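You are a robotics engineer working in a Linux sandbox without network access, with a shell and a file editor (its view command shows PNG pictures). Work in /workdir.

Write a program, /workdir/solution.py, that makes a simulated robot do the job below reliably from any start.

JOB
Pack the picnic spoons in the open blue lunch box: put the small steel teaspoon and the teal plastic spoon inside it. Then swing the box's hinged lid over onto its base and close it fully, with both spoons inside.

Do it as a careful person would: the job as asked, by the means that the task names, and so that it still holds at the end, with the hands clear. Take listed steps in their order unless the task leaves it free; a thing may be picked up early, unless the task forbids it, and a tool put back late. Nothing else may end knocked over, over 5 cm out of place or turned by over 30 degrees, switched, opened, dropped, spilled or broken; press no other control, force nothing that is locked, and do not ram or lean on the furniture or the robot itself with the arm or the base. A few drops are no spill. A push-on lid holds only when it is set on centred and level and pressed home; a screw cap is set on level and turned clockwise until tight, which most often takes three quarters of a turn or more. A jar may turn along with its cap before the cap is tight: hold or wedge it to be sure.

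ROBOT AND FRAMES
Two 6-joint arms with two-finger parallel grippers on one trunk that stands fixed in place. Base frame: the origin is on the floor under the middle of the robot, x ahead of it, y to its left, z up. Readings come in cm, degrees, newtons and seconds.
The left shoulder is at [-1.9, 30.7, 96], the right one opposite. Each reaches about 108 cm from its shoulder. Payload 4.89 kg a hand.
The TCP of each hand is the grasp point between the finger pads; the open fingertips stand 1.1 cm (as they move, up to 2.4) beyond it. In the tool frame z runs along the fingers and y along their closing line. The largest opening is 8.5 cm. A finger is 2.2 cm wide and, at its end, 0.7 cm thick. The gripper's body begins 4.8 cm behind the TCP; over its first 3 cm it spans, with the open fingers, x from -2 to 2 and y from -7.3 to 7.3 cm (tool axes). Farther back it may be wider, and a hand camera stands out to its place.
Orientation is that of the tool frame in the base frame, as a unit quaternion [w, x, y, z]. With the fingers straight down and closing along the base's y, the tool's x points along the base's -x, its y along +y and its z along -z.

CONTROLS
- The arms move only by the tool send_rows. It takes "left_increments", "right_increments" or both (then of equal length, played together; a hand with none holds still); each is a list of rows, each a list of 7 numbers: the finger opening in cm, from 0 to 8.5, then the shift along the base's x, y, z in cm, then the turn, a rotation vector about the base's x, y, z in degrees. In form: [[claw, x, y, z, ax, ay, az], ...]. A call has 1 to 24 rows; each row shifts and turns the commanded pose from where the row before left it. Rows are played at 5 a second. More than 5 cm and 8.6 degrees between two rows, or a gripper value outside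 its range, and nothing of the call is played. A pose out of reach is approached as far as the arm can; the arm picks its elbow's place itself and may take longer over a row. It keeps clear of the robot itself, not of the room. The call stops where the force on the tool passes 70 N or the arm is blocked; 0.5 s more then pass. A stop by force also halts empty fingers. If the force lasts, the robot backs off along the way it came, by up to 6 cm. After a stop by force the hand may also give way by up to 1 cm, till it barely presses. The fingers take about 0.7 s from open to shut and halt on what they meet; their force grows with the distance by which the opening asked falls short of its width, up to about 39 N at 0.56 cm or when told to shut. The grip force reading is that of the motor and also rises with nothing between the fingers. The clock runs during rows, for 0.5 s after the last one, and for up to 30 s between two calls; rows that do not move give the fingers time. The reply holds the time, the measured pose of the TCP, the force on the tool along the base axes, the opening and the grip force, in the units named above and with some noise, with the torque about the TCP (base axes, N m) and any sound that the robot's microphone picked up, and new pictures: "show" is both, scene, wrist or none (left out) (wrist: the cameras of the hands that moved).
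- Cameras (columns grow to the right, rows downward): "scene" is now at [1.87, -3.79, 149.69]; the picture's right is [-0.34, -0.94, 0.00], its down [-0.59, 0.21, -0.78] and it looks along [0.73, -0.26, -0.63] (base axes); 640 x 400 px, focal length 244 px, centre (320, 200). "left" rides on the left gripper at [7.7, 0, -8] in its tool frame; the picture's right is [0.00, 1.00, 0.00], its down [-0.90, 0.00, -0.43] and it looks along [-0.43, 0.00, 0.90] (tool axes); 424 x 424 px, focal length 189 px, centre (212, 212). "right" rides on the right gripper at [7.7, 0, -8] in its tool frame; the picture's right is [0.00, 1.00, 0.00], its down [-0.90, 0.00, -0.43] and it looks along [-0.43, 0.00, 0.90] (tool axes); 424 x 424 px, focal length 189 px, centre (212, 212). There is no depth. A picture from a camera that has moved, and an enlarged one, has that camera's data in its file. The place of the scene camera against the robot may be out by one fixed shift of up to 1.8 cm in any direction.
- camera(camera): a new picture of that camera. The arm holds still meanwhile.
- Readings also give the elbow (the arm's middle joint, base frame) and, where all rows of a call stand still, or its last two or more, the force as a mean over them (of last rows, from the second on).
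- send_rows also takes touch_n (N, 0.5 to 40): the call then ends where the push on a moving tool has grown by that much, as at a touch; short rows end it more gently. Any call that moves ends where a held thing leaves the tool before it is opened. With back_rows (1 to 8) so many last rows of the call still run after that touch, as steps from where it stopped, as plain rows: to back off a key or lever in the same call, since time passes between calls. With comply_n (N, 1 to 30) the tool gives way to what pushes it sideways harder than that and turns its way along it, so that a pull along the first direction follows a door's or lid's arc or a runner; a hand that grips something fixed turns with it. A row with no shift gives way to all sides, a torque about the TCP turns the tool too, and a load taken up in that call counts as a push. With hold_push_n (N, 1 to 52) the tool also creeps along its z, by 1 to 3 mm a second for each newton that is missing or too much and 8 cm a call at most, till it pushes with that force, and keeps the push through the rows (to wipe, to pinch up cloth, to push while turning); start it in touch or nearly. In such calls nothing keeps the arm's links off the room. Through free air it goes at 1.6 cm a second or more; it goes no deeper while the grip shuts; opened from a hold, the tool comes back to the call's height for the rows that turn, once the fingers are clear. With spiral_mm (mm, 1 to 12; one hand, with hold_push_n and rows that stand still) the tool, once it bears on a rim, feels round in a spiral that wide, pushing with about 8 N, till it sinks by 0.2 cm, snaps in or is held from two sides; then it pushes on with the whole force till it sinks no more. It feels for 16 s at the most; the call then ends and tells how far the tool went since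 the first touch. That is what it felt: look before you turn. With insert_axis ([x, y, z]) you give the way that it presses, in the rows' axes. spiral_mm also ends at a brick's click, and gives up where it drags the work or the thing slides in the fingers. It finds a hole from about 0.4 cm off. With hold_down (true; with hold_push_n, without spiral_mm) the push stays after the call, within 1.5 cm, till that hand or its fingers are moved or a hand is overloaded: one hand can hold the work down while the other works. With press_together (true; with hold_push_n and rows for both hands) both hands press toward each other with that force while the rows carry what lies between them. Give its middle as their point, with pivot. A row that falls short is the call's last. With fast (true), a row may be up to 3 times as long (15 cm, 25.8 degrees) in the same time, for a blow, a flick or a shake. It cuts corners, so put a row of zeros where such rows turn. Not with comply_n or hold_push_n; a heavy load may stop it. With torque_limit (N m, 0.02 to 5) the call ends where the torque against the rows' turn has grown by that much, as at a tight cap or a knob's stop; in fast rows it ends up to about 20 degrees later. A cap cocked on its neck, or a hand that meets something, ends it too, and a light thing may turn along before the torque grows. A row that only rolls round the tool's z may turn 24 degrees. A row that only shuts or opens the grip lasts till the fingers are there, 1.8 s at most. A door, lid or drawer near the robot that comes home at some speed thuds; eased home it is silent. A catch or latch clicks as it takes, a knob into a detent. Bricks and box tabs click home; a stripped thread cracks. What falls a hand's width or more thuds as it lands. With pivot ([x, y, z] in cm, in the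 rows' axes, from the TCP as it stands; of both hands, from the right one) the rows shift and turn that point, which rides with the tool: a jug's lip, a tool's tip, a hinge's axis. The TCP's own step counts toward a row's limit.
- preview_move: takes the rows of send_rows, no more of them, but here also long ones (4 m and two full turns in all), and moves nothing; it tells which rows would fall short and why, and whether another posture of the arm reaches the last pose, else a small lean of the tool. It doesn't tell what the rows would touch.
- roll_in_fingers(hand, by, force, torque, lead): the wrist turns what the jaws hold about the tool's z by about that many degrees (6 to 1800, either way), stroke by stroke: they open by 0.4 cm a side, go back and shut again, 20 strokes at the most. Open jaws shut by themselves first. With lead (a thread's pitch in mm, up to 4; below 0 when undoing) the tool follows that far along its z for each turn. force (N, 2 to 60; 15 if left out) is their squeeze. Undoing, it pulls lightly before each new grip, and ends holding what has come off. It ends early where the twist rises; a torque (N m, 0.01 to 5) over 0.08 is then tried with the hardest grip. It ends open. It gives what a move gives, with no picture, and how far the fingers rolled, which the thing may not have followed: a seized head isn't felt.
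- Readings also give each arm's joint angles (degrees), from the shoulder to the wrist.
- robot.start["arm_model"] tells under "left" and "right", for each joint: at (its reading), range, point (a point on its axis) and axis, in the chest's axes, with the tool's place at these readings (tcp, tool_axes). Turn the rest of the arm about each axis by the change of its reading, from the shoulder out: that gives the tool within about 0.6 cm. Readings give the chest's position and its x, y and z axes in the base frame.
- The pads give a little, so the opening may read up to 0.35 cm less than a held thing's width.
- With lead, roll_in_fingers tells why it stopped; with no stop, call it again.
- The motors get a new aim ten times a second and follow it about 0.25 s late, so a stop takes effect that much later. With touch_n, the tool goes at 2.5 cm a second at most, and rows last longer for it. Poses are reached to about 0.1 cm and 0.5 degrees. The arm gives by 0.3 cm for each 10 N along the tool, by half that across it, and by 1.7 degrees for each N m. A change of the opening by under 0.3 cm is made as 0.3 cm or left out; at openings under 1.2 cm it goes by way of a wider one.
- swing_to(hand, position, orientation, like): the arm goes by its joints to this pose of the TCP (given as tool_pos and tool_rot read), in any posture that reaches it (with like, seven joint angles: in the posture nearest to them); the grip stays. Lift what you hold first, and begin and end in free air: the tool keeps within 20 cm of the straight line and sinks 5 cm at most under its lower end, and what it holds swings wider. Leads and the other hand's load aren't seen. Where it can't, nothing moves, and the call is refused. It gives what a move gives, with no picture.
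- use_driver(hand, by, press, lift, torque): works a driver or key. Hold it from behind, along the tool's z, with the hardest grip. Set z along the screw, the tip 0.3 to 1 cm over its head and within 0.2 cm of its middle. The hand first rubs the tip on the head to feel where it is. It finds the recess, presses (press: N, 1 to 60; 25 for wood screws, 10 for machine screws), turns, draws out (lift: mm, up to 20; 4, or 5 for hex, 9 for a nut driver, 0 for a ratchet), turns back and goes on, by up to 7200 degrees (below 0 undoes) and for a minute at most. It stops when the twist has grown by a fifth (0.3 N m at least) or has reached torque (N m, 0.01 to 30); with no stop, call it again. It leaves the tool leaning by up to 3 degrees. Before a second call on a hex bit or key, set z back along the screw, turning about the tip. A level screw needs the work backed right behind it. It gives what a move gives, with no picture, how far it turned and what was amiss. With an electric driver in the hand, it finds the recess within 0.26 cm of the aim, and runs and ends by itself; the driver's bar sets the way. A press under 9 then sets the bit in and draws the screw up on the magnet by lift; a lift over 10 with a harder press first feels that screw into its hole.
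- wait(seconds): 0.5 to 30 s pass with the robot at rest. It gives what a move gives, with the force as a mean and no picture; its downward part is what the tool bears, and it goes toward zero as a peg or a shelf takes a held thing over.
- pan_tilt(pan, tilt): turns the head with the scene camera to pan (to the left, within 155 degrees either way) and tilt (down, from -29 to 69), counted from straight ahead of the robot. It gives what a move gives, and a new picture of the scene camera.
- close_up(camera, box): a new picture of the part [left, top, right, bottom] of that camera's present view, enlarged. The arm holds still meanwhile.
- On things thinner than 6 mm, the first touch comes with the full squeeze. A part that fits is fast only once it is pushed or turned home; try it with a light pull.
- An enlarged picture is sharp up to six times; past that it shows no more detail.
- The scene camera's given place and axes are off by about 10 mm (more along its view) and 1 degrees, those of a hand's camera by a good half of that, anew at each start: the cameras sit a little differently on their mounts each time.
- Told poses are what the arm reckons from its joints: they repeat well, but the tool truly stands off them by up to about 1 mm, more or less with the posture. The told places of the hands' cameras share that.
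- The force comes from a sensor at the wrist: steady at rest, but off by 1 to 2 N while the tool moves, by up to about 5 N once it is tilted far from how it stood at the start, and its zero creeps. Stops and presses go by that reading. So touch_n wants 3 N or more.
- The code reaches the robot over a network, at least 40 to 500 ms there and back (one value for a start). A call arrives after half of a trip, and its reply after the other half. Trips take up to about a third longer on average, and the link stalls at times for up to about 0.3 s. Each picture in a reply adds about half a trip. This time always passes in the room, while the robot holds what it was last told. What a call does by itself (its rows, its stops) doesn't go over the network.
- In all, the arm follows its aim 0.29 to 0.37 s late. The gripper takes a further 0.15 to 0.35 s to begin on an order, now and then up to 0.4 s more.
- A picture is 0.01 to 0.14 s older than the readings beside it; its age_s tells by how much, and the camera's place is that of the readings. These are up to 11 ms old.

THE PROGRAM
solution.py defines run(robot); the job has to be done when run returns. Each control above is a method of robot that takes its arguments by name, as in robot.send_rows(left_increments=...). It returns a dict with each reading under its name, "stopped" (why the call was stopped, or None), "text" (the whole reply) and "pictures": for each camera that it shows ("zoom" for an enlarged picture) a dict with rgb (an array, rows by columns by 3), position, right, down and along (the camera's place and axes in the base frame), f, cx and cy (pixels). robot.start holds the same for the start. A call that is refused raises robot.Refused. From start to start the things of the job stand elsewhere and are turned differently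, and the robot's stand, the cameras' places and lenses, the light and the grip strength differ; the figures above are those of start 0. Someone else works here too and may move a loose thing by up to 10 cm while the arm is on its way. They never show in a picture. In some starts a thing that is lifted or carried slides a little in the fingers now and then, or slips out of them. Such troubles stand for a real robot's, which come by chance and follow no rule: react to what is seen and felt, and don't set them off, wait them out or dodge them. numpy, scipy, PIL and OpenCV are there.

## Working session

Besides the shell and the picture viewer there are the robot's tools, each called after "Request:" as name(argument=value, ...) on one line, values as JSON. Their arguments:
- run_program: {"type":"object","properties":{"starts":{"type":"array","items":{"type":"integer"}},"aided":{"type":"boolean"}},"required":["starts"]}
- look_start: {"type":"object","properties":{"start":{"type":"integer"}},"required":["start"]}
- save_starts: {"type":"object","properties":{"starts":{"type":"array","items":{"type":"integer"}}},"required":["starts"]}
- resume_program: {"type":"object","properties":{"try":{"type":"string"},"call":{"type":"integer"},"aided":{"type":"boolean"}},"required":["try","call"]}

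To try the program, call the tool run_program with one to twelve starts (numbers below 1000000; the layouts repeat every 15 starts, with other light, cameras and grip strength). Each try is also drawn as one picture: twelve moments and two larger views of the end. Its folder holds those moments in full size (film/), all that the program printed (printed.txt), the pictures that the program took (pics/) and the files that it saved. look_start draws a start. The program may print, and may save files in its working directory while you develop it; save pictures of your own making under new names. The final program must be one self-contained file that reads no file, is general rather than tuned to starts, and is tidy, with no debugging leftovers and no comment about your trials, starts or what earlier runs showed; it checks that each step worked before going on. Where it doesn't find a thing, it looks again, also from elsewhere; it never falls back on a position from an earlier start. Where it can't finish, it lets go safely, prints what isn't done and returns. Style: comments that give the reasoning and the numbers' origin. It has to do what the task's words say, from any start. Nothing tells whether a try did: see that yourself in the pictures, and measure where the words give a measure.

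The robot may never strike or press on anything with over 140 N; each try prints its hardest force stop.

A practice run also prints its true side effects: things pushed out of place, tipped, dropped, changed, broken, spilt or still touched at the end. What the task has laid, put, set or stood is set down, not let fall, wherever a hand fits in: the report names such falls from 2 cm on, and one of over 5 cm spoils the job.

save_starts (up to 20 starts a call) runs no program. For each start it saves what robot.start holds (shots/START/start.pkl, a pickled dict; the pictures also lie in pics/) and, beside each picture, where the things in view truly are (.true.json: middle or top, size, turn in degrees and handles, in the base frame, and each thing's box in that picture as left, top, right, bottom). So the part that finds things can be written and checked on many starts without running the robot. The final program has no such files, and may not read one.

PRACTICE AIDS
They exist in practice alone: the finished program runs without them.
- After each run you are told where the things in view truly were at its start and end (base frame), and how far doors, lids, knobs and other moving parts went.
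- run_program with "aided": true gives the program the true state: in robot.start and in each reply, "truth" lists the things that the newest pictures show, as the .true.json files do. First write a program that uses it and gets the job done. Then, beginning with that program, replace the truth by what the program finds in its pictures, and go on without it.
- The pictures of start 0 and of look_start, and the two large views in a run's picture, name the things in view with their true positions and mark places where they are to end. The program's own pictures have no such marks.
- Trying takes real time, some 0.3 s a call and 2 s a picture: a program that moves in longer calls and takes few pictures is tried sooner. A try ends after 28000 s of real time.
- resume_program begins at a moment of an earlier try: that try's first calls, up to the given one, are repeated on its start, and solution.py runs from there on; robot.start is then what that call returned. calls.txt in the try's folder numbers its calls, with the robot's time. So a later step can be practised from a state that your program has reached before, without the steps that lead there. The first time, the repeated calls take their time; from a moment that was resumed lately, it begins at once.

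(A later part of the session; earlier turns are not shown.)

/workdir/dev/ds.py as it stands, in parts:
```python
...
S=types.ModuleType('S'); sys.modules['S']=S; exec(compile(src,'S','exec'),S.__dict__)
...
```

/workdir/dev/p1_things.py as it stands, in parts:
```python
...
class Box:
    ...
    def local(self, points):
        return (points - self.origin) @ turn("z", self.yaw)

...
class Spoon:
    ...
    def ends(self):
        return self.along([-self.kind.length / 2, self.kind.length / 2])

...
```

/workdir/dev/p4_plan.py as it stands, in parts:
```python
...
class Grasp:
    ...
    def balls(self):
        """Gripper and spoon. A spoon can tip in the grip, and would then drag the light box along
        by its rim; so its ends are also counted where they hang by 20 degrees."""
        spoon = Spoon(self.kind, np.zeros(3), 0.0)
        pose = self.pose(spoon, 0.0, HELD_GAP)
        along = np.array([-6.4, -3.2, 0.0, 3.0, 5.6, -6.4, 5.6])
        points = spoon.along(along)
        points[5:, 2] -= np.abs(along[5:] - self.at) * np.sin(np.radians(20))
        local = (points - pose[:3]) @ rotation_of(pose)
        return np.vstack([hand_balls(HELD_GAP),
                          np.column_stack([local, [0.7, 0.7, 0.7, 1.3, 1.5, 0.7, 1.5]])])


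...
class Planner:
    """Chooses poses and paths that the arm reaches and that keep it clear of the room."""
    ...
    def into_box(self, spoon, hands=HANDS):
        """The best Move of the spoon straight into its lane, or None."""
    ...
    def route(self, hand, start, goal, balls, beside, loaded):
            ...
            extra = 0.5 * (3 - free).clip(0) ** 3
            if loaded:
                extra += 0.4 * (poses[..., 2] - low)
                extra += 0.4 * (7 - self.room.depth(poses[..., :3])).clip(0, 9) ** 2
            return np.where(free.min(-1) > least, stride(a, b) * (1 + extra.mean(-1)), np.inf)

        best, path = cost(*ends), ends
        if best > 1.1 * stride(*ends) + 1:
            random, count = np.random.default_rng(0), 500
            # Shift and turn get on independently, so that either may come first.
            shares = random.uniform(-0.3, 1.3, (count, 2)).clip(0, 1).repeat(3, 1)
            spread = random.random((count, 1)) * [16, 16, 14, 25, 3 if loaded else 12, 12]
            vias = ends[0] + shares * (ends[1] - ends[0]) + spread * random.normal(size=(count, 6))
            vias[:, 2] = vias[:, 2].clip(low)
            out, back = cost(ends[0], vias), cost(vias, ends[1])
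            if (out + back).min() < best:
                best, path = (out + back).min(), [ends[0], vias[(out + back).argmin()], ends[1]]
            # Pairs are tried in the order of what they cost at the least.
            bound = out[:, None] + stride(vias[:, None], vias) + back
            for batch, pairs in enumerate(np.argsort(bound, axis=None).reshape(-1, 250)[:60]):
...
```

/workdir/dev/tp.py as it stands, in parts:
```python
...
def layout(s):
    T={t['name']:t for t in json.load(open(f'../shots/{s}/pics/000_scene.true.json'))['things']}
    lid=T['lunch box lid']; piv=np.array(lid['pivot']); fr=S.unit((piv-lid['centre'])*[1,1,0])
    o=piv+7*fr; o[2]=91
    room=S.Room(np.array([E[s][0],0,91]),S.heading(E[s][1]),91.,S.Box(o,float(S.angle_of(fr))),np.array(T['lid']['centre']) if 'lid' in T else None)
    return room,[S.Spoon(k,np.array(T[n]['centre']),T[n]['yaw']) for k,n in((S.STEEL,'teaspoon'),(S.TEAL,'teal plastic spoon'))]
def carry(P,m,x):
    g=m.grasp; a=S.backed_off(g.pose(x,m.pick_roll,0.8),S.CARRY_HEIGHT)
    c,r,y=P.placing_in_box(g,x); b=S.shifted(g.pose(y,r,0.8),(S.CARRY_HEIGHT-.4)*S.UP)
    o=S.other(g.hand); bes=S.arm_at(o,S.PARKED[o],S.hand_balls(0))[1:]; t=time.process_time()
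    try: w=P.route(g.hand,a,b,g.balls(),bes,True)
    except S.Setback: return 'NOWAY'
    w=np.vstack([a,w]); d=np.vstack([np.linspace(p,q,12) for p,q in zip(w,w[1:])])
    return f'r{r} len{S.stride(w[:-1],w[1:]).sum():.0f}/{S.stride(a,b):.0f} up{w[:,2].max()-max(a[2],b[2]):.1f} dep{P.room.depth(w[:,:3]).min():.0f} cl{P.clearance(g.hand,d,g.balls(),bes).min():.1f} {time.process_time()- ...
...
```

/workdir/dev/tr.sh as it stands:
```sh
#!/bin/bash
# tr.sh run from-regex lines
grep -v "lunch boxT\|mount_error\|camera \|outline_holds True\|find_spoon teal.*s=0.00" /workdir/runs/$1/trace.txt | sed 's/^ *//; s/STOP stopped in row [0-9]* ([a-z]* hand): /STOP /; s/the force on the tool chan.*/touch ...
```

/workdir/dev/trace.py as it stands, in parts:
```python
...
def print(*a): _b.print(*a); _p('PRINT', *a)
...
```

```bash
cd /workdir/dev; sed -i 's/np.sin(np.radians(20))/np.sin(np.radians(0))/' p4_plan.py; python3 tp.py | grep "^9\|^10\|^12\|^14\|^2"; sed -i 's/np.sin(np.radians(0))/np.sin(np.radians(20))/' p4_plan.py; grep -h "choose_move\|find_spoon stee" ../runs/011_start9/trace.txt | head -5;  ./tr.sh 011_start9 "^put_in_box" 4; python3 - <<'EOF'
from tp import *
for s in (9,10):
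    room,sp=layout(s); print(room.box,room.box.local(sp[0].ends()),sp[0])
EOF
```

```text
2: | 11 r at-1.5 f180 p0 r0 r-12 len43/38 up0.0 dep5 cl2.2 0.7s | 43 r at-1.5 f180 p-20 r0 r-12 len66/58 up0.0 dep11 cl1.9 0.6s
9: | 53 r at-1.5 f180 p0 r8 r-12 len44/22 up13.5 dep9 cl0.8 1.0s | 15 l at-1.5 f180 p0 r0 r-8 len40/31 up0.0 dep19 cl1.9 0.6s
10: | 36 l at0 f180 p-10 r0 r12 len58/23 up0.0 dep6 cl0.5 1.0s | 22 r at-1.5 f180 p10 r0 r12 len55/39 up14.9 dep12 cl0.9 0.6s
12: | 79 l at-3 f0 p-30 r0 r12 len59/45 up0.0 dep-0 cl1.8 0.6s | 29 r at-1.5 f180 p-10 r0 r-8 len32/26 up0.0 dep4 cl2.0 0.6s
14: | 40 r at-3 f0 p-10 r0 r12 len35/17 up0.0 dep4 cl1.0 0.7s | 12 l at-1.5 f180 p0 r0 r12 len42/36 up0.0 dep6 cl1.9 0.6s
    find_spoon stee[68.6 11.4 91.8] 44 s=0.90 1.5s
    find_spoon stee[68.2 11.2 91.8] 43 s=0.89 0.9s
  choose_move -> move 60 right at-1.5 f0 p0 r-8,0.0 None  0 h=91.12
    find_spoon stee[74.6 -6.8 92.5] 43 s=0.99 1.1s
  choose_move -> move 19 left at-1.5 f180 p0 r0,0.0 None  1 h=90.93
put_in_box t 57.0
#26 t64.7 r n24 [73.77, -8.14, 98.69] Fz -0.2 gap 0.72  
TRUE teaspoon [74.3, -7.1, 96.8] 44.0 16
set_down t 64.7
Box(origin=array([76., -8., 91.]), yaw=-46.97493401088201, lid=105.0) [[-19.   1.   1.]
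 [-20.  15.   1.]] Spoon(kind=SpoonKind(name='steel teaspoon', length=14.0, bowl_length=4.6, bowl_width=2.9, neck_width=0.45, end_width=0.9), middle=array([68., 11., 92.]), yaw=45.0, score=0.0, on_rim=False, tilt=0.0)
Box(origin=array([ 73., -18.,  91.]), yaw=-117.82409638425334, lid=105.0) [[-11.  -5.   1.]
 [-24. -12.   1.]] Spoon(kind=SpoonKind(name='steel teaspoon', length=14.0, bowl_length=4.6, bowl_width=2.9, neck_width=0.45, end_width=0.9), middle=array([73.,  2., 92.]), yaw=93.0, score=0.0, on_rim=False, tilt=0.0)
```

```bash
cd /workdir/dev; cat > t21.py <<'EOF'
import ds,sys,types
from tp import *
import tp
base=ds.src
def variant(reps):
    s=base
    for a,b in reps: assert a in s,a; s=s.replace(a,b)
    exec(compile(s,'S','exec'),S.__dict__)
for name,reps in [('base',[]),('wide',[('[16, 16, 14,','[28, 28, 8,')]),('wide1500',[('[16, 16, 14,','[28, 28, 8,'),('default_rng(0), 500','default_rng(0), 1500')]),
   ('sq',[('random.random((count, 1)) * [16, 16, 14,','random.random((count, 1))**0.5 * [18, 18, 8,'),('default_rng(0), 500','default_rng(0), 1000')])]:
    variant(reps); print(name)
    for s,k in ((9,0),(10,0),(10,1),(12,0),(14,0),(2,1),(6,1)):
        room,sp=layout(s); P=S.Planner(room); m=P.into_box(sp[k]); print('  ',s,k,carry(P,m,sp[k]))
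EOF
python3 t21.py
```

```text
base
   9 0 r-12 len65/22 up24.3 dep7 cl0.8 1.0s
   10 0 r12 len58/23 up4.6 dep5 cl0.4 1.0s
   10 1 r12 len52/39 up7.0 dep1 cl1.3 0.7s
   12 0 r12 len57/45 up7.0 dep1 cl2.2 0.6s
   14 0 r12 len48/17 up6.3 dep-3 cl1.7 0.7s
   2 1 r-12 len67/58 up7.0 dep11 cl1.6 0.6s
   6 1 r-12 len68/56 up5.7 dep17 cl2.6 0.7s
wide
   9 0 r-12 len84/22 up17.0 dep9 cl0.9 0.7s
   10 0 r12 len125/23 up1.9 dep-32 cl0.7 0.6s
   10 1 r12 len53/39 up4.0 dep-2 cl2.1 0.6s
   12 0 r12 len56/45 up3.5 dep3 cl0.8 0.6s
   14 0 r12 len48/17 up7.6 dep1 cl1.6 0.7s
   2 1 r-12 len76/58 up4.5 dep11 cl1.3 0.6s
   6 1 r-12 len66/56 up3.2 dep16 cl1.5 0.5s
wide1500
   9 0 r-12 len48/22 up15.8 dep3 cl0.8 4.8s
   10 0 r12 len111/23 up4.5 dep-25 cl0.5 1.5s
   10 1 r12 len55/39 up14.5 dep3 cl1.1 1.3s
   12 0 r12 len63/45 up5.8 dep5 cl1.6 1.3s
   14 0 r12 len38/17 up5.0 dep1 cl0.9 1.5s
   2 1 r-12 len68/58 up3.5 dep11 cl1.0 1.5s
   6 1 r-12 len63/56 up2.1 dep16 cl1.7 1.4s
sq
   9 0 r-12 len67/22 up18.2 dep-4 cl0.9 3.1s
   10 0 r12 len109/23 up0.0 dep-26 cl0.3 1.0s
   10 1 r12 len48/39 up2.6 dep1 cl1.6 0.9s
   12 0 r12 len56/45 up3.5 dep1 cl2.1 1.0s
   14 0 r12 len41/17 up3.1 dep0 cl1.0 1.0s
   2 1 r-12 len65/58 up4.0 dep11 cl1.0 1.0s
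   6 1 r-12 len79/56 up3.0 dep10 cl1.7 0.9s
```

```bash
cd /workdir/dev; ls; wc -l p*.py; cat build.sh; cat p0_head.py p1_things.py
```

```text
bak1
build.sh
c2.pkl
cands.pkl
ds.py
e.py
e1.py
e2.py
e3.py
e4.py
e5.py
ed.py
edge.py
fitmodel.py
holds.py
holds2.py
inj.sh
inject.py
mos.py
p0_head.py
p1_things.py
p2_vision.py
p3_arm.py
p4_plan.py
p5_job.py
pk.py
t1.py
t10.py
t11.py
t12.py
t13.py
t14.py
t15.py
t16.py
t17.py
t18.py
t19.py
t2.py
t20.py
t21.py
t3.py
t4.py
t5.py
t6.py
t7.py
t8.py
t9.py
tp.py
tr.sh
trace.py
tv.py
xlib.py
   51 p0_head.py
  162 p1_things.py
  431 p2_vision.py
  179 p3_arm.py
  373 p4_plan.py
  473 p5_job.py
   16 pk.py
 1685 total
#!/bin/bash
cd /workdir/dev; cat p0_head.py p1_things.py p2_vision.py p3_arm.py p4_plan.py p5_job.py > ../solution.py
[ "$1" = dev ] && cat trace.py $2 >> ../solution.py
python3 -m py_compile ../solution.py && rm -rf ../__pycache__ && wc -l ../solution.py
"""Pack two spoons into the blue lunch box and shut its lid.

The hand cameras find the counter, the box and the spoons. Each spoon is pinched by its
handle, carried low and set down on the floor of the box. A fingertip then swings the lid
over and presses it home. Everything is looked at again just before it is touched, and each
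step is checked before the next begins.

Units are cm, degrees and newtons, in the robot's base frame unless said otherwise.
"""
from collections import Counter
from dataclasses import dataclass, replace
from itertools import permutations, product

import cv2
import numpy as np
from scipy import ndimage, optimize, spatial, stats
from scipy.spatial.transform import Rotation

UP = np.array([0.0, 0.0, 1.0])
HANDS = ("left", "right")


class CannotFinish(Exception):
    """The job cannot go on; the message says why."""


class Setback(Exception):
    """A step did not work out; the job goes on from a fresh look."""


def heading(angle):
    """Level unit vector at this angle from the base's x."""
    return np.array([np.cos(np.radians(angle)), np.sin(np.radians(angle)), 0.0])


def unit(vectors):
    return vectors / np.linalg.norm(vectors, axis=-1, keepdims=True)


def angle_of(vector):
    return np.degrees(np.arctan2(vector[..., 1], vector[..., 0]))


def wrap(angle):
    return (angle + 180) % 360 - 180


def turn(axis, angle):
    return Rotation.from_euler(axis, angle, degrees=True).as_matrix()


# ---------------------------------------------------------------- shapes of the things

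# Lunch box, measured from its outline in calibrated pictures and by touch. In the box's own
# frame the origin is under its middle, x runs from the hinge to the catch, y along the hinge.
HINGE = np.array([-7.0, 0.0, 4.4])
RIM_HEIGHT = 4.3
FLOOR_HEIGHT = 0.4
FLOOR_HALF = np.array([5.5, 9.1])   # the flat part of the floor
LID_OPEN = 105.0                    # the lid leans on its stop at this angle
LID_THICK = 3.1
LID_CORNER = 13.3                   # from the hinge to where the lid's top rounds off


def rounded_ring(half_x, half_y, radius, z, middle_x=0.0):
    """Outline of a level rectangle with round corners. Its sides get points too, so that it is
    still drawn right where a part of it lies behind the camera."""
    angle = np.radians(np.concatenate([q + np.linspace(0, 90, 6) for q in (0, 90, 180, 270)]))
    side_x, side_y = np.repeat([1, -1, -1, 1], 6), np.repeat([1, 1, -1, -1], 6)
    ring = np.stack([middle_x + side_x * (half_x - radius) + radius * np.cos(angle),
                     side_y * (half_y - radius) + radius * np.sin(angle), np.full(24, z)], 1)
    sides = [np.linspace(ring[end - 1], ring[end], 7)[1:-1] for end in (0, 6, 12, 18)]
    return np.vstack([ring, *sides])


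# Both halves are convex, so a few rings give their outline from any side.
BASE_SHELL = np.vstack([rounded_ring(6.0, 9.5, 2.5, 0.0), rounded_ring(6.4, 9.9, 2.8, 0.5),
                        rounded_ring(6.9, 10.4, 2.5, RIM_HEIGHT)])
LID_SHELL = np.vstack([rounded_ring(6.9, 10.4, 2.5, 0.0, 7), rounded_ring(6.8, 10.3, 2.7, 2.1, 7),
                       rounded_ring(6.3, 9.8, 2.4, 2.7, 7)])


def past_rim(points):
    """How far points lie outside the rim, seen from above in the frame of the base or the lid."""
    corner = np.abs(points[..., :2]) - [4.3, 7.8]
    return np.linalg.norm(np.maximum(corner, 0), axis=-1) + np.minimum(corner.max(-1), 0) - 2.5


@dataclass
class Box:
    origin: np.ndarray
    yaw: float
    lid: float = LID_OPEN

    def place(self, points):
        """Box frame to base frame."""
        return np.asarray(points) @ turn("z", self.yaw).T + self.origin

    def local(self, points):
        return (points - self.origin) @ turn("z", self.yaw)

    def on_lid(self, points):
        """Lid frame (origin on the hinge, axes as the box's when it is shut) to base frame."""
        return self.place(np.asarray(points) @ turn("y", -self.lid).T + HINGE)

    def shells(self):
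        return np.stack([self.place(BASE_SHELL), self.on_lid(LID_SHELL)])

    def over_floor(self, points):
        """The walls slope, so the floor's rounded border is another centimetre wide."""
        return (np.abs(self.local(points)[..., :2]) < FLOOR_HALF + 1).all(-1)

    def distance(self, points):
        """How far points are from the walls of the base and from the hollow lid."""
        local = self.local(points)
        in_lid = (local - HINGE) @ turn("y", -self.lid) - [7, 0, 0]
        base = np.hypot(past_rim(local), np.maximum(local[..., 2] - RIM_HEIGHT, 0))
        wall, depth = past_rim(in_lid), in_lid[..., 2]
        lid_wall = np.hypot(wall, np.maximum(np.abs(depth - LID_THICK / 2) - LID_THICK / 2, 0))
        lid_top = np.hypot(np.maximum(wall, 0), depth - LID_THICK)
        return np.minimum(base, np.minimum(lid_wall, lid_top)) - 0.2    # the walls' thickness


@dataclass(frozen=True)
class SpoonKind:
    """Outline of a spoon from above, measured in close pictures."""
    name: str
    length: float
    bowl_length: float
    bowl_width: float
    neck_width: float
    end_width: float

    def width(self, along):
        """At these distances from the middle toward the bowl."""
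        half, neck = self.length / 2, self.length / 2 - self.bowl_length
        ahead = (2 * along - half - neck) / self.bowl_length
        return np.maximum(self.bowl_width * np.sqrt((1 - ahead ** 2).clip(0)),
                          np.interp(along, [-half, neck], [self.end_width, self.neck_width]))


STEEL = SpoonKind("steel teaspoon", 14.0, 4.6, 2.9, 0.45, 0.9)
TEAL = SpoonKind("teal spoon", 14.4, 5.0, 3.1, 0.6, 1.15)
SPOON_MID_HEIGHT = 0.7      # both stand about 1.4 cm tall where they lie


@dataclass
class Spoon:
    kind: SpoonKind
    middle: np.ndarray
    yaw: float              # from the handle toward the bowl
    score: float = 0.0
    on_rim: bool = False    # of the box; else it lies flat on the ground
    tilt: float = 0.0       # bowl down

    def laid(self, middle, way, **more):
        return replace(self, middle=middle, yaw=angle_of(way), tilt=-np.degrees(np.arcsin(way[2])),
                       **more)

    def axes(self):
        return turn("z", self.yaw) @ turn("y", self.tilt)

    def along(self, distances):
        return self.middle + np.multiply.outer(distances, self.axes()[:, 0])

    def ends(self):
        return self.along([-self.kind.length / 2, self.kind.length / 2])

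    def spine(self):
        return self.along(np.linspace(-6, 6, 7))


# The kitchen, measured from the counter's top and its front edge.
USUAL_COUNTER_HEIGHT = 90.0     # only the first guess: the pictures, then a touch, correct it
SHELF_FRONT, SHELF_UNDERSIDE = 37.0, 41.0
BACK_ROW = 46.0                 # the flask and the shelf's brackets begin this far back
BOTTLE_HEIGHT, BOTTLE_RADIUS = 21.0, 3.2


@dataclass
class Room:
    """What the arms have to keep clear of."""
    edge: np.ndarray
    inward: np.ndarray
    height: float
    box: Box
    bottle: np.ndarray = None

    def depth(self, points):
        """How far points lie behind the counter's front edge."""
        return (points - self.edge) @ self.inward

    def on_counter(self, points):
        """Over the counter's free strip; its edge is known to 0.8 cm."""
        return (self.depth(points) > 0.8) & (self.depth(points) < BACK_ROW)

    def lying_at(self, point):
        """Where the middle of a spoon is that lies flat here, in the box or outside it."""
        ground = self.height + FLOOR_HEIGHT * self.box.over_floor(point)
        return np.append(point[:2], ground + SPOON_MID_HEIGHT)

    def distance(self, points):
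        """How far points are from the box, the shelf, the back row and the bottle."""
        depth, above = self.depth(points), points[..., 2] - self.height
        shelf = np.hypot(np.maximum(SHELF_FRONT - depth, 0), np.maximum(SHELF_UNDERSIDE - above, 0))
        nearest = np.minimum(np.minimum(shelf, BACK_ROW + 3 - depth), self.box.distance(points))
        if self.bottle is not None:
            off = points - self.bottle + BOTTLE_RADIUS / 2 * UP
            off[..., 2] = np.maximum(off[..., 2], 0)
            nearest = np.minimum(nearest, np.linalg.norm(off, axis=-1) - BOTTLE_RADIUS)
        return nearest
```

```bash
cd /workdir/dev; cat p2_vision.py
```

```text
# ---------------------------------------------------------------- seeing

def fingertip(gap):
    """How far the fingertips stand beyond the TCP. The fingers swing on 5.7 cm links, which
    gives the stated 1.1 cm when open and 2.4 cm when nearly shut."""
    return min(2.4, np.sqrt(5.7 ** 2 - (gap / 2 - 0.5) ** 2) - 3.2)


def sample(image, pixels):
    """Bilinear reading of an image at (column, row) places."""
    return ndimage.map_coordinates(image, [pixels[..., 1], pixels[..., 0]], order=1, mode="nearest")


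def past_gripper(across, down, gap):
    """Whether a hand camera's ray, given by its tangents, misses the gripper. That fills a wedge
    at the foot of the picture; the bounds allow for the play of the camera's mount."""
    aside = np.abs(across) - 0.045 * gap
    return ((down < 0.04) | (aside > 0.16 + 0.3 * down)) & (down < 0.27 + 0.33 * aside)


class View:
    """A colour-balanced picture with its camera. gap is that of the fingers in the picture."""

    def __init__(self, picture, shift=0.0, gap=None):
        self.position = picture["position"] + shift
        self.axes = np.array([picture["right"], picture["down"], picture["along"]])
        self.focal = picture["f"]
        self.centre = np.array([picture["cx"], picture["cy"]]) - 0.5
        # Counter, floor and walls are grey: their median colour is the camera's cast.
        rgb = cv2.GaussianBlur(picture["rgb"].astype(np.float32), (0, 0), 0.6)
        top = rgb.max(2)
        greyish = (top > 60) & (top - rgb.min(2) < 0.3 * top)
        self.rgb = rgb * (128 / np.median(rgb[greyish], 0) if greyish.sum() > 500 else 1)
        self.open = np.ones(top.shape, bool)
        if gap is not None:
            rows, columns = np.indices(top.shape)
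            self.open = past_gripper((columns - self.centre[0]) / self.focal,
                                     (rows - self.centre[1]) / self.focal, gap)

    def discs(self, centres, radii):
        """The pixels that these balls cover."""
        cover = np.zeros(self.open.shape, np.uint8)
        depths = (centres - self.position) @ self.axes[2]
        for (x, y), radius, depth in zip(self.project(centres), radii, depths):
            if depth > radius:
                cv2.circle(cover, (int(x), int(y)), int(1.2 * self.focal * radius / depth), 1, -1)
        return cover > 0

    def cover(self, *shells):
        """The pixels that these convex bodies cover."""
        cover = np.zeros(self.open.shape, np.uint8)
        for shell in shells:
            corners = np.round(self.project(shell)).astype(np.int32)
            cv2.fillConvexPoly(cover, cv2.convexHull(corners), 1)
        return cover > 0

    def hide(self, centres, radii):
        self.open &= ~self.discs(centres, radii)

    def project(self, points):
        local = (points - self.position) @ self.axes.T
        return self.centre + self.focal * local[..., :2] / np.maximum(local[..., 2:], 0.5)

    def at_height(self, pixels, z):
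        """Where the rays through these pixels meet the level plane z."""
        flat = (np.asarray(pixels, float) - self.centre) / self.focal
        rays = flat @ self.axes[:2] + self.axes[2]
        return self.position + rays * (z - self.position[2]) / np.minimum(rays[..., 2:], -0.02)

    def sees(self, points):
        column, row = np.moveaxis(np.round(self.project(points)).astype(int), -1, 0)
        rows, columns = self.open.shape
        inside = (column > 1) & (column < columns - 2) & (row > 1) & (row < rows - 2)
        return inside & self.open[row.clip(0, rows - 1), column.clip(0, columns - 1)]

    def from_above(self, grid):
        """The picture redrawn on a grid of points, and where it shows anything."""
        pixels = self.project(grid).astype(np.float32)
        rgb = cv2.remap(self.rgb.astype(np.float32), pixels, None, cv2.INTER_LINEAR,
                        borderMode=cv2.BORDER_REPLICATE)
        return rgb, self.sees(grid)


def level_grid(middle, half, cell):
    """Points of a level square; rows run along x and columns along y."""
    steps = np.arange(-round(half / cell), round(half / cell) + 1) * cell
    return middle + np.stack(np.meshgrid(steps, steps, [0.0], indexing="ij"), -1)[:, :, 0]


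# Colour tests are ratios, so that shade and exposure drop out. Each threshold lies about
# half-way between grey and the thing's own colour.
def is_blue(rgb):
    return rgb[..., 2] - rgb[..., :2].max(-1) > 0.2 * rgb[..., 2] + 3


def is_teal(rgb):
    red, green, blue = np.moveaxis(rgb, -1, 0)
    return (green - red > 0.25 * green + 5) & (blue > 0.9 * green) & (blue < 1.4 * green)


def is_grey(rgb):
    return np.ptp(rgb, axis=-1) < 0.16 * rgb.max(-1) + 3


def is_green(rgb):
    return rgb[..., 1] - rgb[..., ::2].max(-1) > 0.12 * rgb[..., 1] + 2


def is_yellow(rgb):
    red, green, blue = np.moveaxis(rgb, -1, 0)
    return (green > 110) & (blue < 0.5 * green) & (red > green) & (red < 1.6 * green)


def mount_error(picture, tcp, rotation, gap):
    """How far a hand camera sits from its told place, in tool axes.

    Each open pad is a block 2.2 cm wide, 0.7 cm thick and 3.75 cm long, with a light side
    toward the camera and a black inner face. The camera is shifted until the edges of both
    blocks fall on steps from dark to light."""
    tip, inner = fingertip(gap), gap / 2
    rear, outer = tip - 3.75, inner + 0.7
    edges = [((1.1, inner, rear), (1.1, inner, tip), (-0.25, 0, 0), (0, 0.15, 0)),
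             ((-1.1, inner, rear), (-1.1, inner, tip - 0.3), (0.25, 0, 0), (-0.25, 0, 0)),
             ((-0.8, inner, tip), (0.9, inner, tip), (0, 0, -0.3), (0, 0, 0.3)),
             ((1.1, outer, rear), (1.1, outer, tip - 1.8), (0, 0.12, 0), (0, -0.12, 0)),
             ((1.1, inner, rear), (1.1, outer, rear), (0, 0, -0.12), (0, 0, 0.12))]
    pairs = np.concatenate([[np.linspace(a, b, 8) + dark, np.linspace(a, b, 8) + light]
                            for a, b, dark, light in edges], 1)
    pairs = np.concatenate([pairs, pairs * [1, -1, 1]], 1)
    view = View(picture)
    brightness = np.log(view.rgb.max(2) + 10)
    best = np.zeros(3)
    for span, count in ((1.8, 25), (0.2, 9)):
        shifts = best + np.array(list(product(np.linspace(-span, span, count), repeat=3)))
        points = (pairs[:, None] - shifts[:, None]) @ rotation.T + tcp
        dark, light = sample(brightness, view.project(points))
        best = shifts[np.tanh(2 * (light - dark)).mean(1).argmax()]
    return best


def box_overlap(box, views):
    """Share of the drawn box and of the blue patches under it that the two have in common."""
    common = either = 0
    for view in views:
        drawn = view.cover(*box.shells()) & view.open
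        hit = np.bincount(view.patches[drawn], minlength=len(view.patch_sizes))[1:]
        sizes = view.patch_sizes[1:]
        common += hit.sum()
        either += drawn.sum() + (sizes - hit)[hit > 0.2 * sizes].sum()
    return common / max(either, 1)


def outline_of(box, view):
    """Points of the box's visible outline, as weights on the corners of its two shells."""
    pixels = view.project(box.shells()).astype(np.float32)
    count, weights = pixels.shape[1], []
    for own in (0, 1):
        hull = cv2.convexHull(pixels[own], returnPoints=False)[:, 0] + own * count
        other = cv2.convexHull(pixels[1 - own])
        corners = pixels.reshape(-1, 2)
        for a, b in zip(hull, np.roll(hull, 1)):
            steps = min(int(np.linalg.norm(corners[a] - corners[b]) / 5) + 1, 60)
            for t in np.arange(steps) / steps:
                x, y = corners[a] * (1 - t) + corners[b] * t
                if cv2.pointPolygonTest(other, (float(x), float(y)), True) < -2:
                    weights.append(np.zeros(2 * count))
                    weights[-1][[a, b]] = 1 - t, t
    weights = np.reshape(weights, (-1, 2 * count))
    points = weights @ box.shells().reshape(-1, 3)
    # The slot at the hinge is too narrow to count on as an edge.
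    off_hinge = np.linalg.norm((box.local(points) - HINGE)[:, ::2], axis=1) > 1
    return weights[view.sees(points) & off_hinge]


def mark_blue(view):
    """Note in the view its blue patches, and each pixel's signed distance from their edge."""
    blue = ndimage.binary_fill_holes(is_blue(view.rgb))
    view.off_blue = np.where(blue, 0.5 - ndimage.distance_transform_edt(blue),
                             ndimage.distance_transform_edt(~blue) - 0.5)
    view.patches = ndimage.label(blue & view.open)[0]
    view.patch_sizes = np.bincount(view.patches.ravel())


def outline_holds(box, view):
    """Whether the view, for all that it shows of the box, has it in this place. Within a
    centimetre, three quarters or more of its outline lie on the blue's edge."""
    mark_blue(view)
    points = outline_of(box, view) @ box.shells().reshape(-1, 3)
    cm_per_pixel = (points - view.position) @ view.axes[2] / view.focal
    off = sample(view.off_blue, view.project(points)) * cm_per_pixel
    return len(points) < 20 or np.mean(np.abs(off) < 1.0) > 0.7


def fit_box(box, views, height_doubt):
    """Move the box until its outline lies on the edge of the blue."""
    def build(x):
        return Box(x[:3].copy(), x[3], x[4])

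    x = first = np.array([*box.origin, box.yaw, box.lid])
    for tolerance in (8, 3, 1):     # pixels; farther outliers are things in front or behind
        outlines = [outline_of(build(x), view) for view in views]

        def misfit(x):
            corners = build(x).shells().reshape(-1, 3)
            gaps = [sample(v.off_blue, v.project(w @ corners)) for v, w in zip(views, outlines)]
            gaps = np.concatenate(gaps) / tolerance
            return np.append(np.sign(gaps) * np.sqrt(np.log1p(gaps ** 2)),
                             [3 * (x[2] - first[2]) / height_doubt, 0.3 * (x[4] - first[4])])

        x = optimize.least_squares(misfit, x, x_scale=[1, 1, 1, 5, 5], max_nfev=15).x
    return build(x)


def find_box(views, height, height_doubt, lid=LID_OPEN, expected=None):
    """The box in these views with its overlap, 1 being a perfect match."""
    for view in views:
        mark_blue(view)

    def best_fit(guesses):
        boxes = [fit_box(guess, views, height_doubt) for guess in guesses]
        return max(((box, box_overlap(box, views)) for box in boxes), key=lambda found: found[1],
                   default=(None, 0.0))

    if expected is not None:
        box, overlap = best_fit([replace(expected, lid=lid)])
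        if overlap > 0.9:
            return box, overlap
    # Try every big blue patch in every turn. Cloth, funnel and bucket have other outlines.
    guesses = []
    for view in views:
        for patch in 1 + np.argsort(-view.patch_sizes[1:])[:3]:
            pixel = np.argwhere(view.patches == patch).mean(0)[::-1]
            for yaw in range(0, 360, 15):
                box = Box(np.array([0, 0, height]), yaw, lid)
                middle = box.shells().mean((0, 1))
                box.origin = box.origin + view.at_height(pixel, middle[2]) - middle
                guesses.append(box)
    guesses.sort(key=lambda box: -box_overlap(box, views))
    return best_fit(guesses[:8])


def spoon_stencils(kind, yaw, cell):
    """Averaging kernels for a spoon's bowl, its handle and the bare ground on either side. The
    bowl's is a fifth too narrow, as a spoon may also rest rolled to one side."""
    grid = level_grid(np.zeros(3), kind.length / 2 + 1.6, cell)
    along, aside = grid @ heading(yaw), grid @ heading(yaw + 90)
    half, neck = kind.length / 2, kind.length / 2 - kind.bowl_length
    ahead = (along - (half + neck) / 2) * kind.bowl_width / kind.bowl_length
    off_bowl, off_core = (np.hypot(ahead, aside / share) - kind.bowl_width / 2
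                          for share in (1, 0.8))
    width = np.interp(along, [-half, neck], [kind.end_width, kind.neck_width])
    off_handle = np.maximum(np.abs(aside) - width / 2, np.maximum(-half - along, along - neck))
    ground = np.clip(1 - np.abs(np.minimum(off_bowl, off_handle) - 1.0) / 0.6, 0, 1)
    parts = (np.clip(0.5 - off_core / cell, 0, 1), np.clip(0.5 - off_handle / cell, 0, 1),
             ground * (aside > 0), ground * (aside <= 0))
    return [(part / part.sum()).astype(np.float32) for part in parts]


def grown(mask, cells):
    return mask.any() & (ndimage.distance_transform_edt(~mask) <= cells)


def around(image, mask, cell):
    """The median of the masked part over 5 cm, which is that of the ground and not of a spoon."""
    nearest = ndimage.distance_transform_edt(~mask, return_indices=True)[1]
    image = image[tuple(nearest)].clip(0, 255).astype(np.uint8)
    return cv2.medianBlur(image, int(2.5 / cell) * 2 + 1).astype(float)


def box_maps(view, box, grid):
    """Where on the grid the picture has the box, the slot at its hinge, and its flat floor."""
    base, lid = box.shells()
    floor = view.cover(box.place(rounded_ring(*FLOOR_HALF - 0.3, 2.0, FLOOR_HEIGHT)))
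    floor &= view.cover(box.place(rounded_ring(6.3, 9.8, 2.3, RIM_HEIGHT))) & ~view.cover(lid)
    hinge = box.place(HINGE + np.outer(np.linspace(-11, 11, 45), [0, 1, 0]))
    return [sample(cover * 1.0, view.project(grid)) > 0.5
            for cover in (view.cover(base, lid), view.discs(hinge, [0.7] * len(hinge)), floor)]


def spoon_evidence(view, kind, grid, cell, room):
    """Three maps over the grid: how much each point is like this spoon's stuff and how little
    like bare ground, both from 0 to 1, and the logarithm of the counter's brightness. The edges
    of box and counter count neither for a spoon nor against one."""
    rgb, seen = view.from_above(grid)
    surface, teal, shade = room.on_counter(grid), is_teal(rgb), np.zeros(seen.shape)
    evidence = clutter = teal
    if kind is STEEL:
        disc, off_teal = np.ones((round(0.2 / cell) * 2 + 1,) * 2), ~grown(teal, 0.4 / cell)
        drawn, slot, floor = box_maps(view, room.box, grid)
        tint = 255 * (rgb[..., 2] - rgb[..., :2].max(-1)) / (rgb[..., 2] + 20)
        blue = (tint > 25) & grown(drawn, 1.5 / cell)       # the box has over 50, the counter 0
        on_box = ~grown(~grown(blue, 2.5 / cell), 2.6 / cell) & ~grown(~drawn, 0.3 / cell)
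        off_box = surface & ~grown(blue | on_box, 0.3 / cell)
        # Steel mirrors the room, so it is far darker or lighter than its ground and changes
        # sharply from point to point. The counter's own grain stays under 25 % and 10 %, that of
        # the box's floor under 12 %; the 10 added keep the noise in deep shade under that, too.
        light = rgb.mean(2).clip(0, 245) + 10
        counter = around(light, off_box & seen, cell).clip(10)
        apart = 3 * np.abs(light / counter - 1) - 0.75
        sharp = 8 * cv2.morphologyEx(light, cv2.MORPH_GRADIENT, disc) / counter - 0.75
        against_counter = np.maximum(apart, sharp).clip(0, 1) * (off_box & off_teal)
        apart = 5 * np.abs(light / around(light, floor & off_teal & seen, cell).clip(10) - 1) - 0.6
        # The box's walls are lit unevenly; there steel shows only by lacking the blue.
        lacking = 2 - 2.5 * tint / around(tint, blue, cell).clip(25)
        against_box = np.maximum(lacking, apart * floor).clip(0, 1) * (on_box & ~slot & off_teal)
        # Its flanks, about 2 mm wide, mirror the box and are added. Colour beside it on the
        # counter means cloth or plates.
        evidence = np.maximum(cv2.dilate(against_box, disc), against_counter)
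        clutter = np.maximum(against_box + against_counter,
                             0.8 * (off_box & off_teal & ~is_grey(rgb)))
        shade = np.log(counter)
    return np.float32([evidence * seen * surface, np.where(seen, clutter, 0.4) * surface, shade])


def match_spoon(view, guess, half, cell, turns, room, not_at=()):
    """The best match of a spoon's outline in the guess's plane: within half cm of it, and turned
    from it by one of these angles."""
    kind, offsets = guess.kind, level_grid(np.zeros(3), half + guess.kind.length / 2 + 1.6, cell)
    grid = guess.middle + offsets @ guess.axes().T
    allowed = room.on_counter(grid) & (np.abs(offsets).max(-1) <= half)
    for place in not_at:
        allowed &= np.linalg.norm(grid - place, axis=-1) > 5
    best, outside = replace(guess, score=0.0), past_rim(room.box.local(grid)) > 0
    evidence, clutter, shade = spoon_evidence(view, kind, grid, cell, room)
    for angle in turns:
        bowl, handle, left, right = spoon_stencils(kind, angle, cell)
        bowl, handle, left, right, step = (
            cv2.filter2D(image, -1, stencil) for image, stencil in
            ((evidence, bowl), (evidence, handle), (clutter, left), (clutter, right),
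             (shade, left - right)))
        # The geometric mean wants both parts, for a stain has no handle and a line no bowl.
        # A step in the counter's brightness from side to side marks the edge of something else.
        score = np.maximum(bowl, 0) ** 0.6 * np.maximum(handle, 0) ** 0.4
        score = allowed * (score - np.maximum(left, right) - outside * np.abs(step) / 2)
        peak = np.unravel_index(score.argmax(), score.shape)
        if score[peak] > best.score:
            best = guess.laid(grid[peak], guess.axes() @ heading(angle), score=score[peak])
    return best


def rim_poses(flat, line, crossings, room):
    """How a spoon that is seen along this line on the ground may rest on the rim at these points:
    with an end on the ground, or on two walls. Its centre of mass, 1 cm ahead of the middle,
    must lie between the two, give or take 1 cm. Steeper than 45 degrees it would slide."""
    half, poses = flat.kind.length / 2, []
    for rest, foot, low in product(crossings, map(room.lying_at, line), (half - 0.5, 0.5 - half)):
        if max(abs(low - 1) - 1, 5) < np.linalg.norm(foot - rest) < abs(low) + half:
            way = unit(foot - rest) * np.sign(low)
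            poses.append(flat.laid(foot - low * way, way, on_rim=True))
    for a, b in permutations(crossings, 2):
        way = unit(b - a)
        poses += [flat.laid(a + shift * way, way, on_rim=True)
                  for shift in np.arange(max(np.linalg.norm(b - a) - half, -2), half, 0.3)
                  if shift < np.linalg.norm(b - a)]
    return poses


def in_space(flat, view, room):
    """The match on the ground as it is or, if the spoon is seen across the box's rim, that of its
    possible poses which is as wide, all along its line, as the picture shows it."""
    box, steps = room.box, np.arange(-70, 71) * 0.2
    line = flat.along(steps)
    at_rim = view.at_height(view.project(line), room.height + RIM_HEIGHT + 0.3)
    inside = past_rim(box.local(at_rim)) < 0
    if box.over_floor(flat.ends()).all() or not inside[np.abs(steps) < 8].any():
        return flat
    grid = flat.middle + level_grid(np.zeros(3), 14, 0.2) @ flat.axes().T
    evidence = spoon_evidence(view, flat.kind, grid, 0.2, room)[0]
    widths = 0.2 * evidence[:, np.abs(steps) < 2].sum(1)
    # What also shows beside that strip is the wall's shadow, and tells nothing.
    weights = view.sees(line) * (1 - evidence[:, np.abs(np.abs(steps) - 2.4) < 0.5].max(1))
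    # Behind a wall a spoon may meet the rim in the picture too, but doesn't show beyond it.
    if (widths[inside] > 0.5).sum() < 5:
        return flat
    own = np.linspace(-0.5, 0.5, 29) * flat.kind.length

    def misfit(spoon):
        points = spoon.along(own)
        larger = (view.position[2] - flat.middle[2]) / (view.position[2] - points[:, 2:])
        seen_at = (view.position + larger * (points - view.position) - flat.middle) @ flat.axes()
        order = seen_at[:, 0].argsort()
        drawn = flat.kind.width(own) * larger[:, 0] + 0.3       # blur widens it by 3 mm
        drawn = np.interp(steps, seen_at[order, 0], drawn[order], 0, 0)
        return np.abs(drawn - widths) @ weights

    poses = rim_poses(flat, line, at_rim[1:][np.diff(inside)], room)
    poses += [flat] * int(past_rim(box.local(flat.ends())).max() < 0)
    return match_spoon(view, min(poses, key=misfit, default=flat), 0.8, 0.1, range(-4, 5), room)


def find_spoon(view, kind, near, half, room, not_at=()):
    """Search coarsely in all turns, then finely around the best match."""
    rough = match_spoon(view, Spoon(kind, room.lying_at(near), 0.0), half, 0.2, range(0, 360, 6),
                        room, not_at)
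    if not rough.score:
        return rough
    rough.middle = room.lying_at(rough.middle)
    return in_space(match_spoon(view, rough, 0.8, 0.1, range(-5, 6), room), view, room)


def find_front_edge(views, height):
    """The counter's front edge as a point on it and the level direction toward the wall.
    It runs above the green cupboard, whose top the worktop's 3 cm hide."""
    points = []
    for view in views:
        green = ndimage.binary_opening(is_green(view.rgb) & view.open, iterations=2)
        for column in range(0, green.shape[1], 6):
            rows = np.flatnonzero(green[:-8, column])
            if len(rows) > 4 and view.open[rows[-1] + 6, column]:
                points.append(view.at_height([column, rows[-1] + 0.5], height - 3))
    if len(points) < 20:
        return None
    slope, x = stats.theilslopes(*np.array(points).T[:2])[:2]
    return np.array([x, 0, height]), np.array([1, -slope, 0]) / np.hypot(1, slope)


def find_bottle(views, height):
    """The top of the water bottle, the one tall thing near the box, by its yellow cap."""
    caps = []
    for view in views:
        patches, count = ndimage.label(is_yellow(view.rgb) & view.open)
        for patch in range(1, count + 1):
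            pixels = np.argwhere(patches == patch)[:, ::-1]
            cap = view.at_height(pixels.mean(0), height + BOTTLE_HEIGHT)
            away = np.linalg.norm(cap - view.position)
            width = np.sqrt(len(pixels)) * away / view.focal
            if away < 90 and 1.2 < width < 5.5:     # the cap is 3.2 cm across
                caps.append((away, cap))
    return min(caps, key=lambda found: found[0])[1] if caps else None
```

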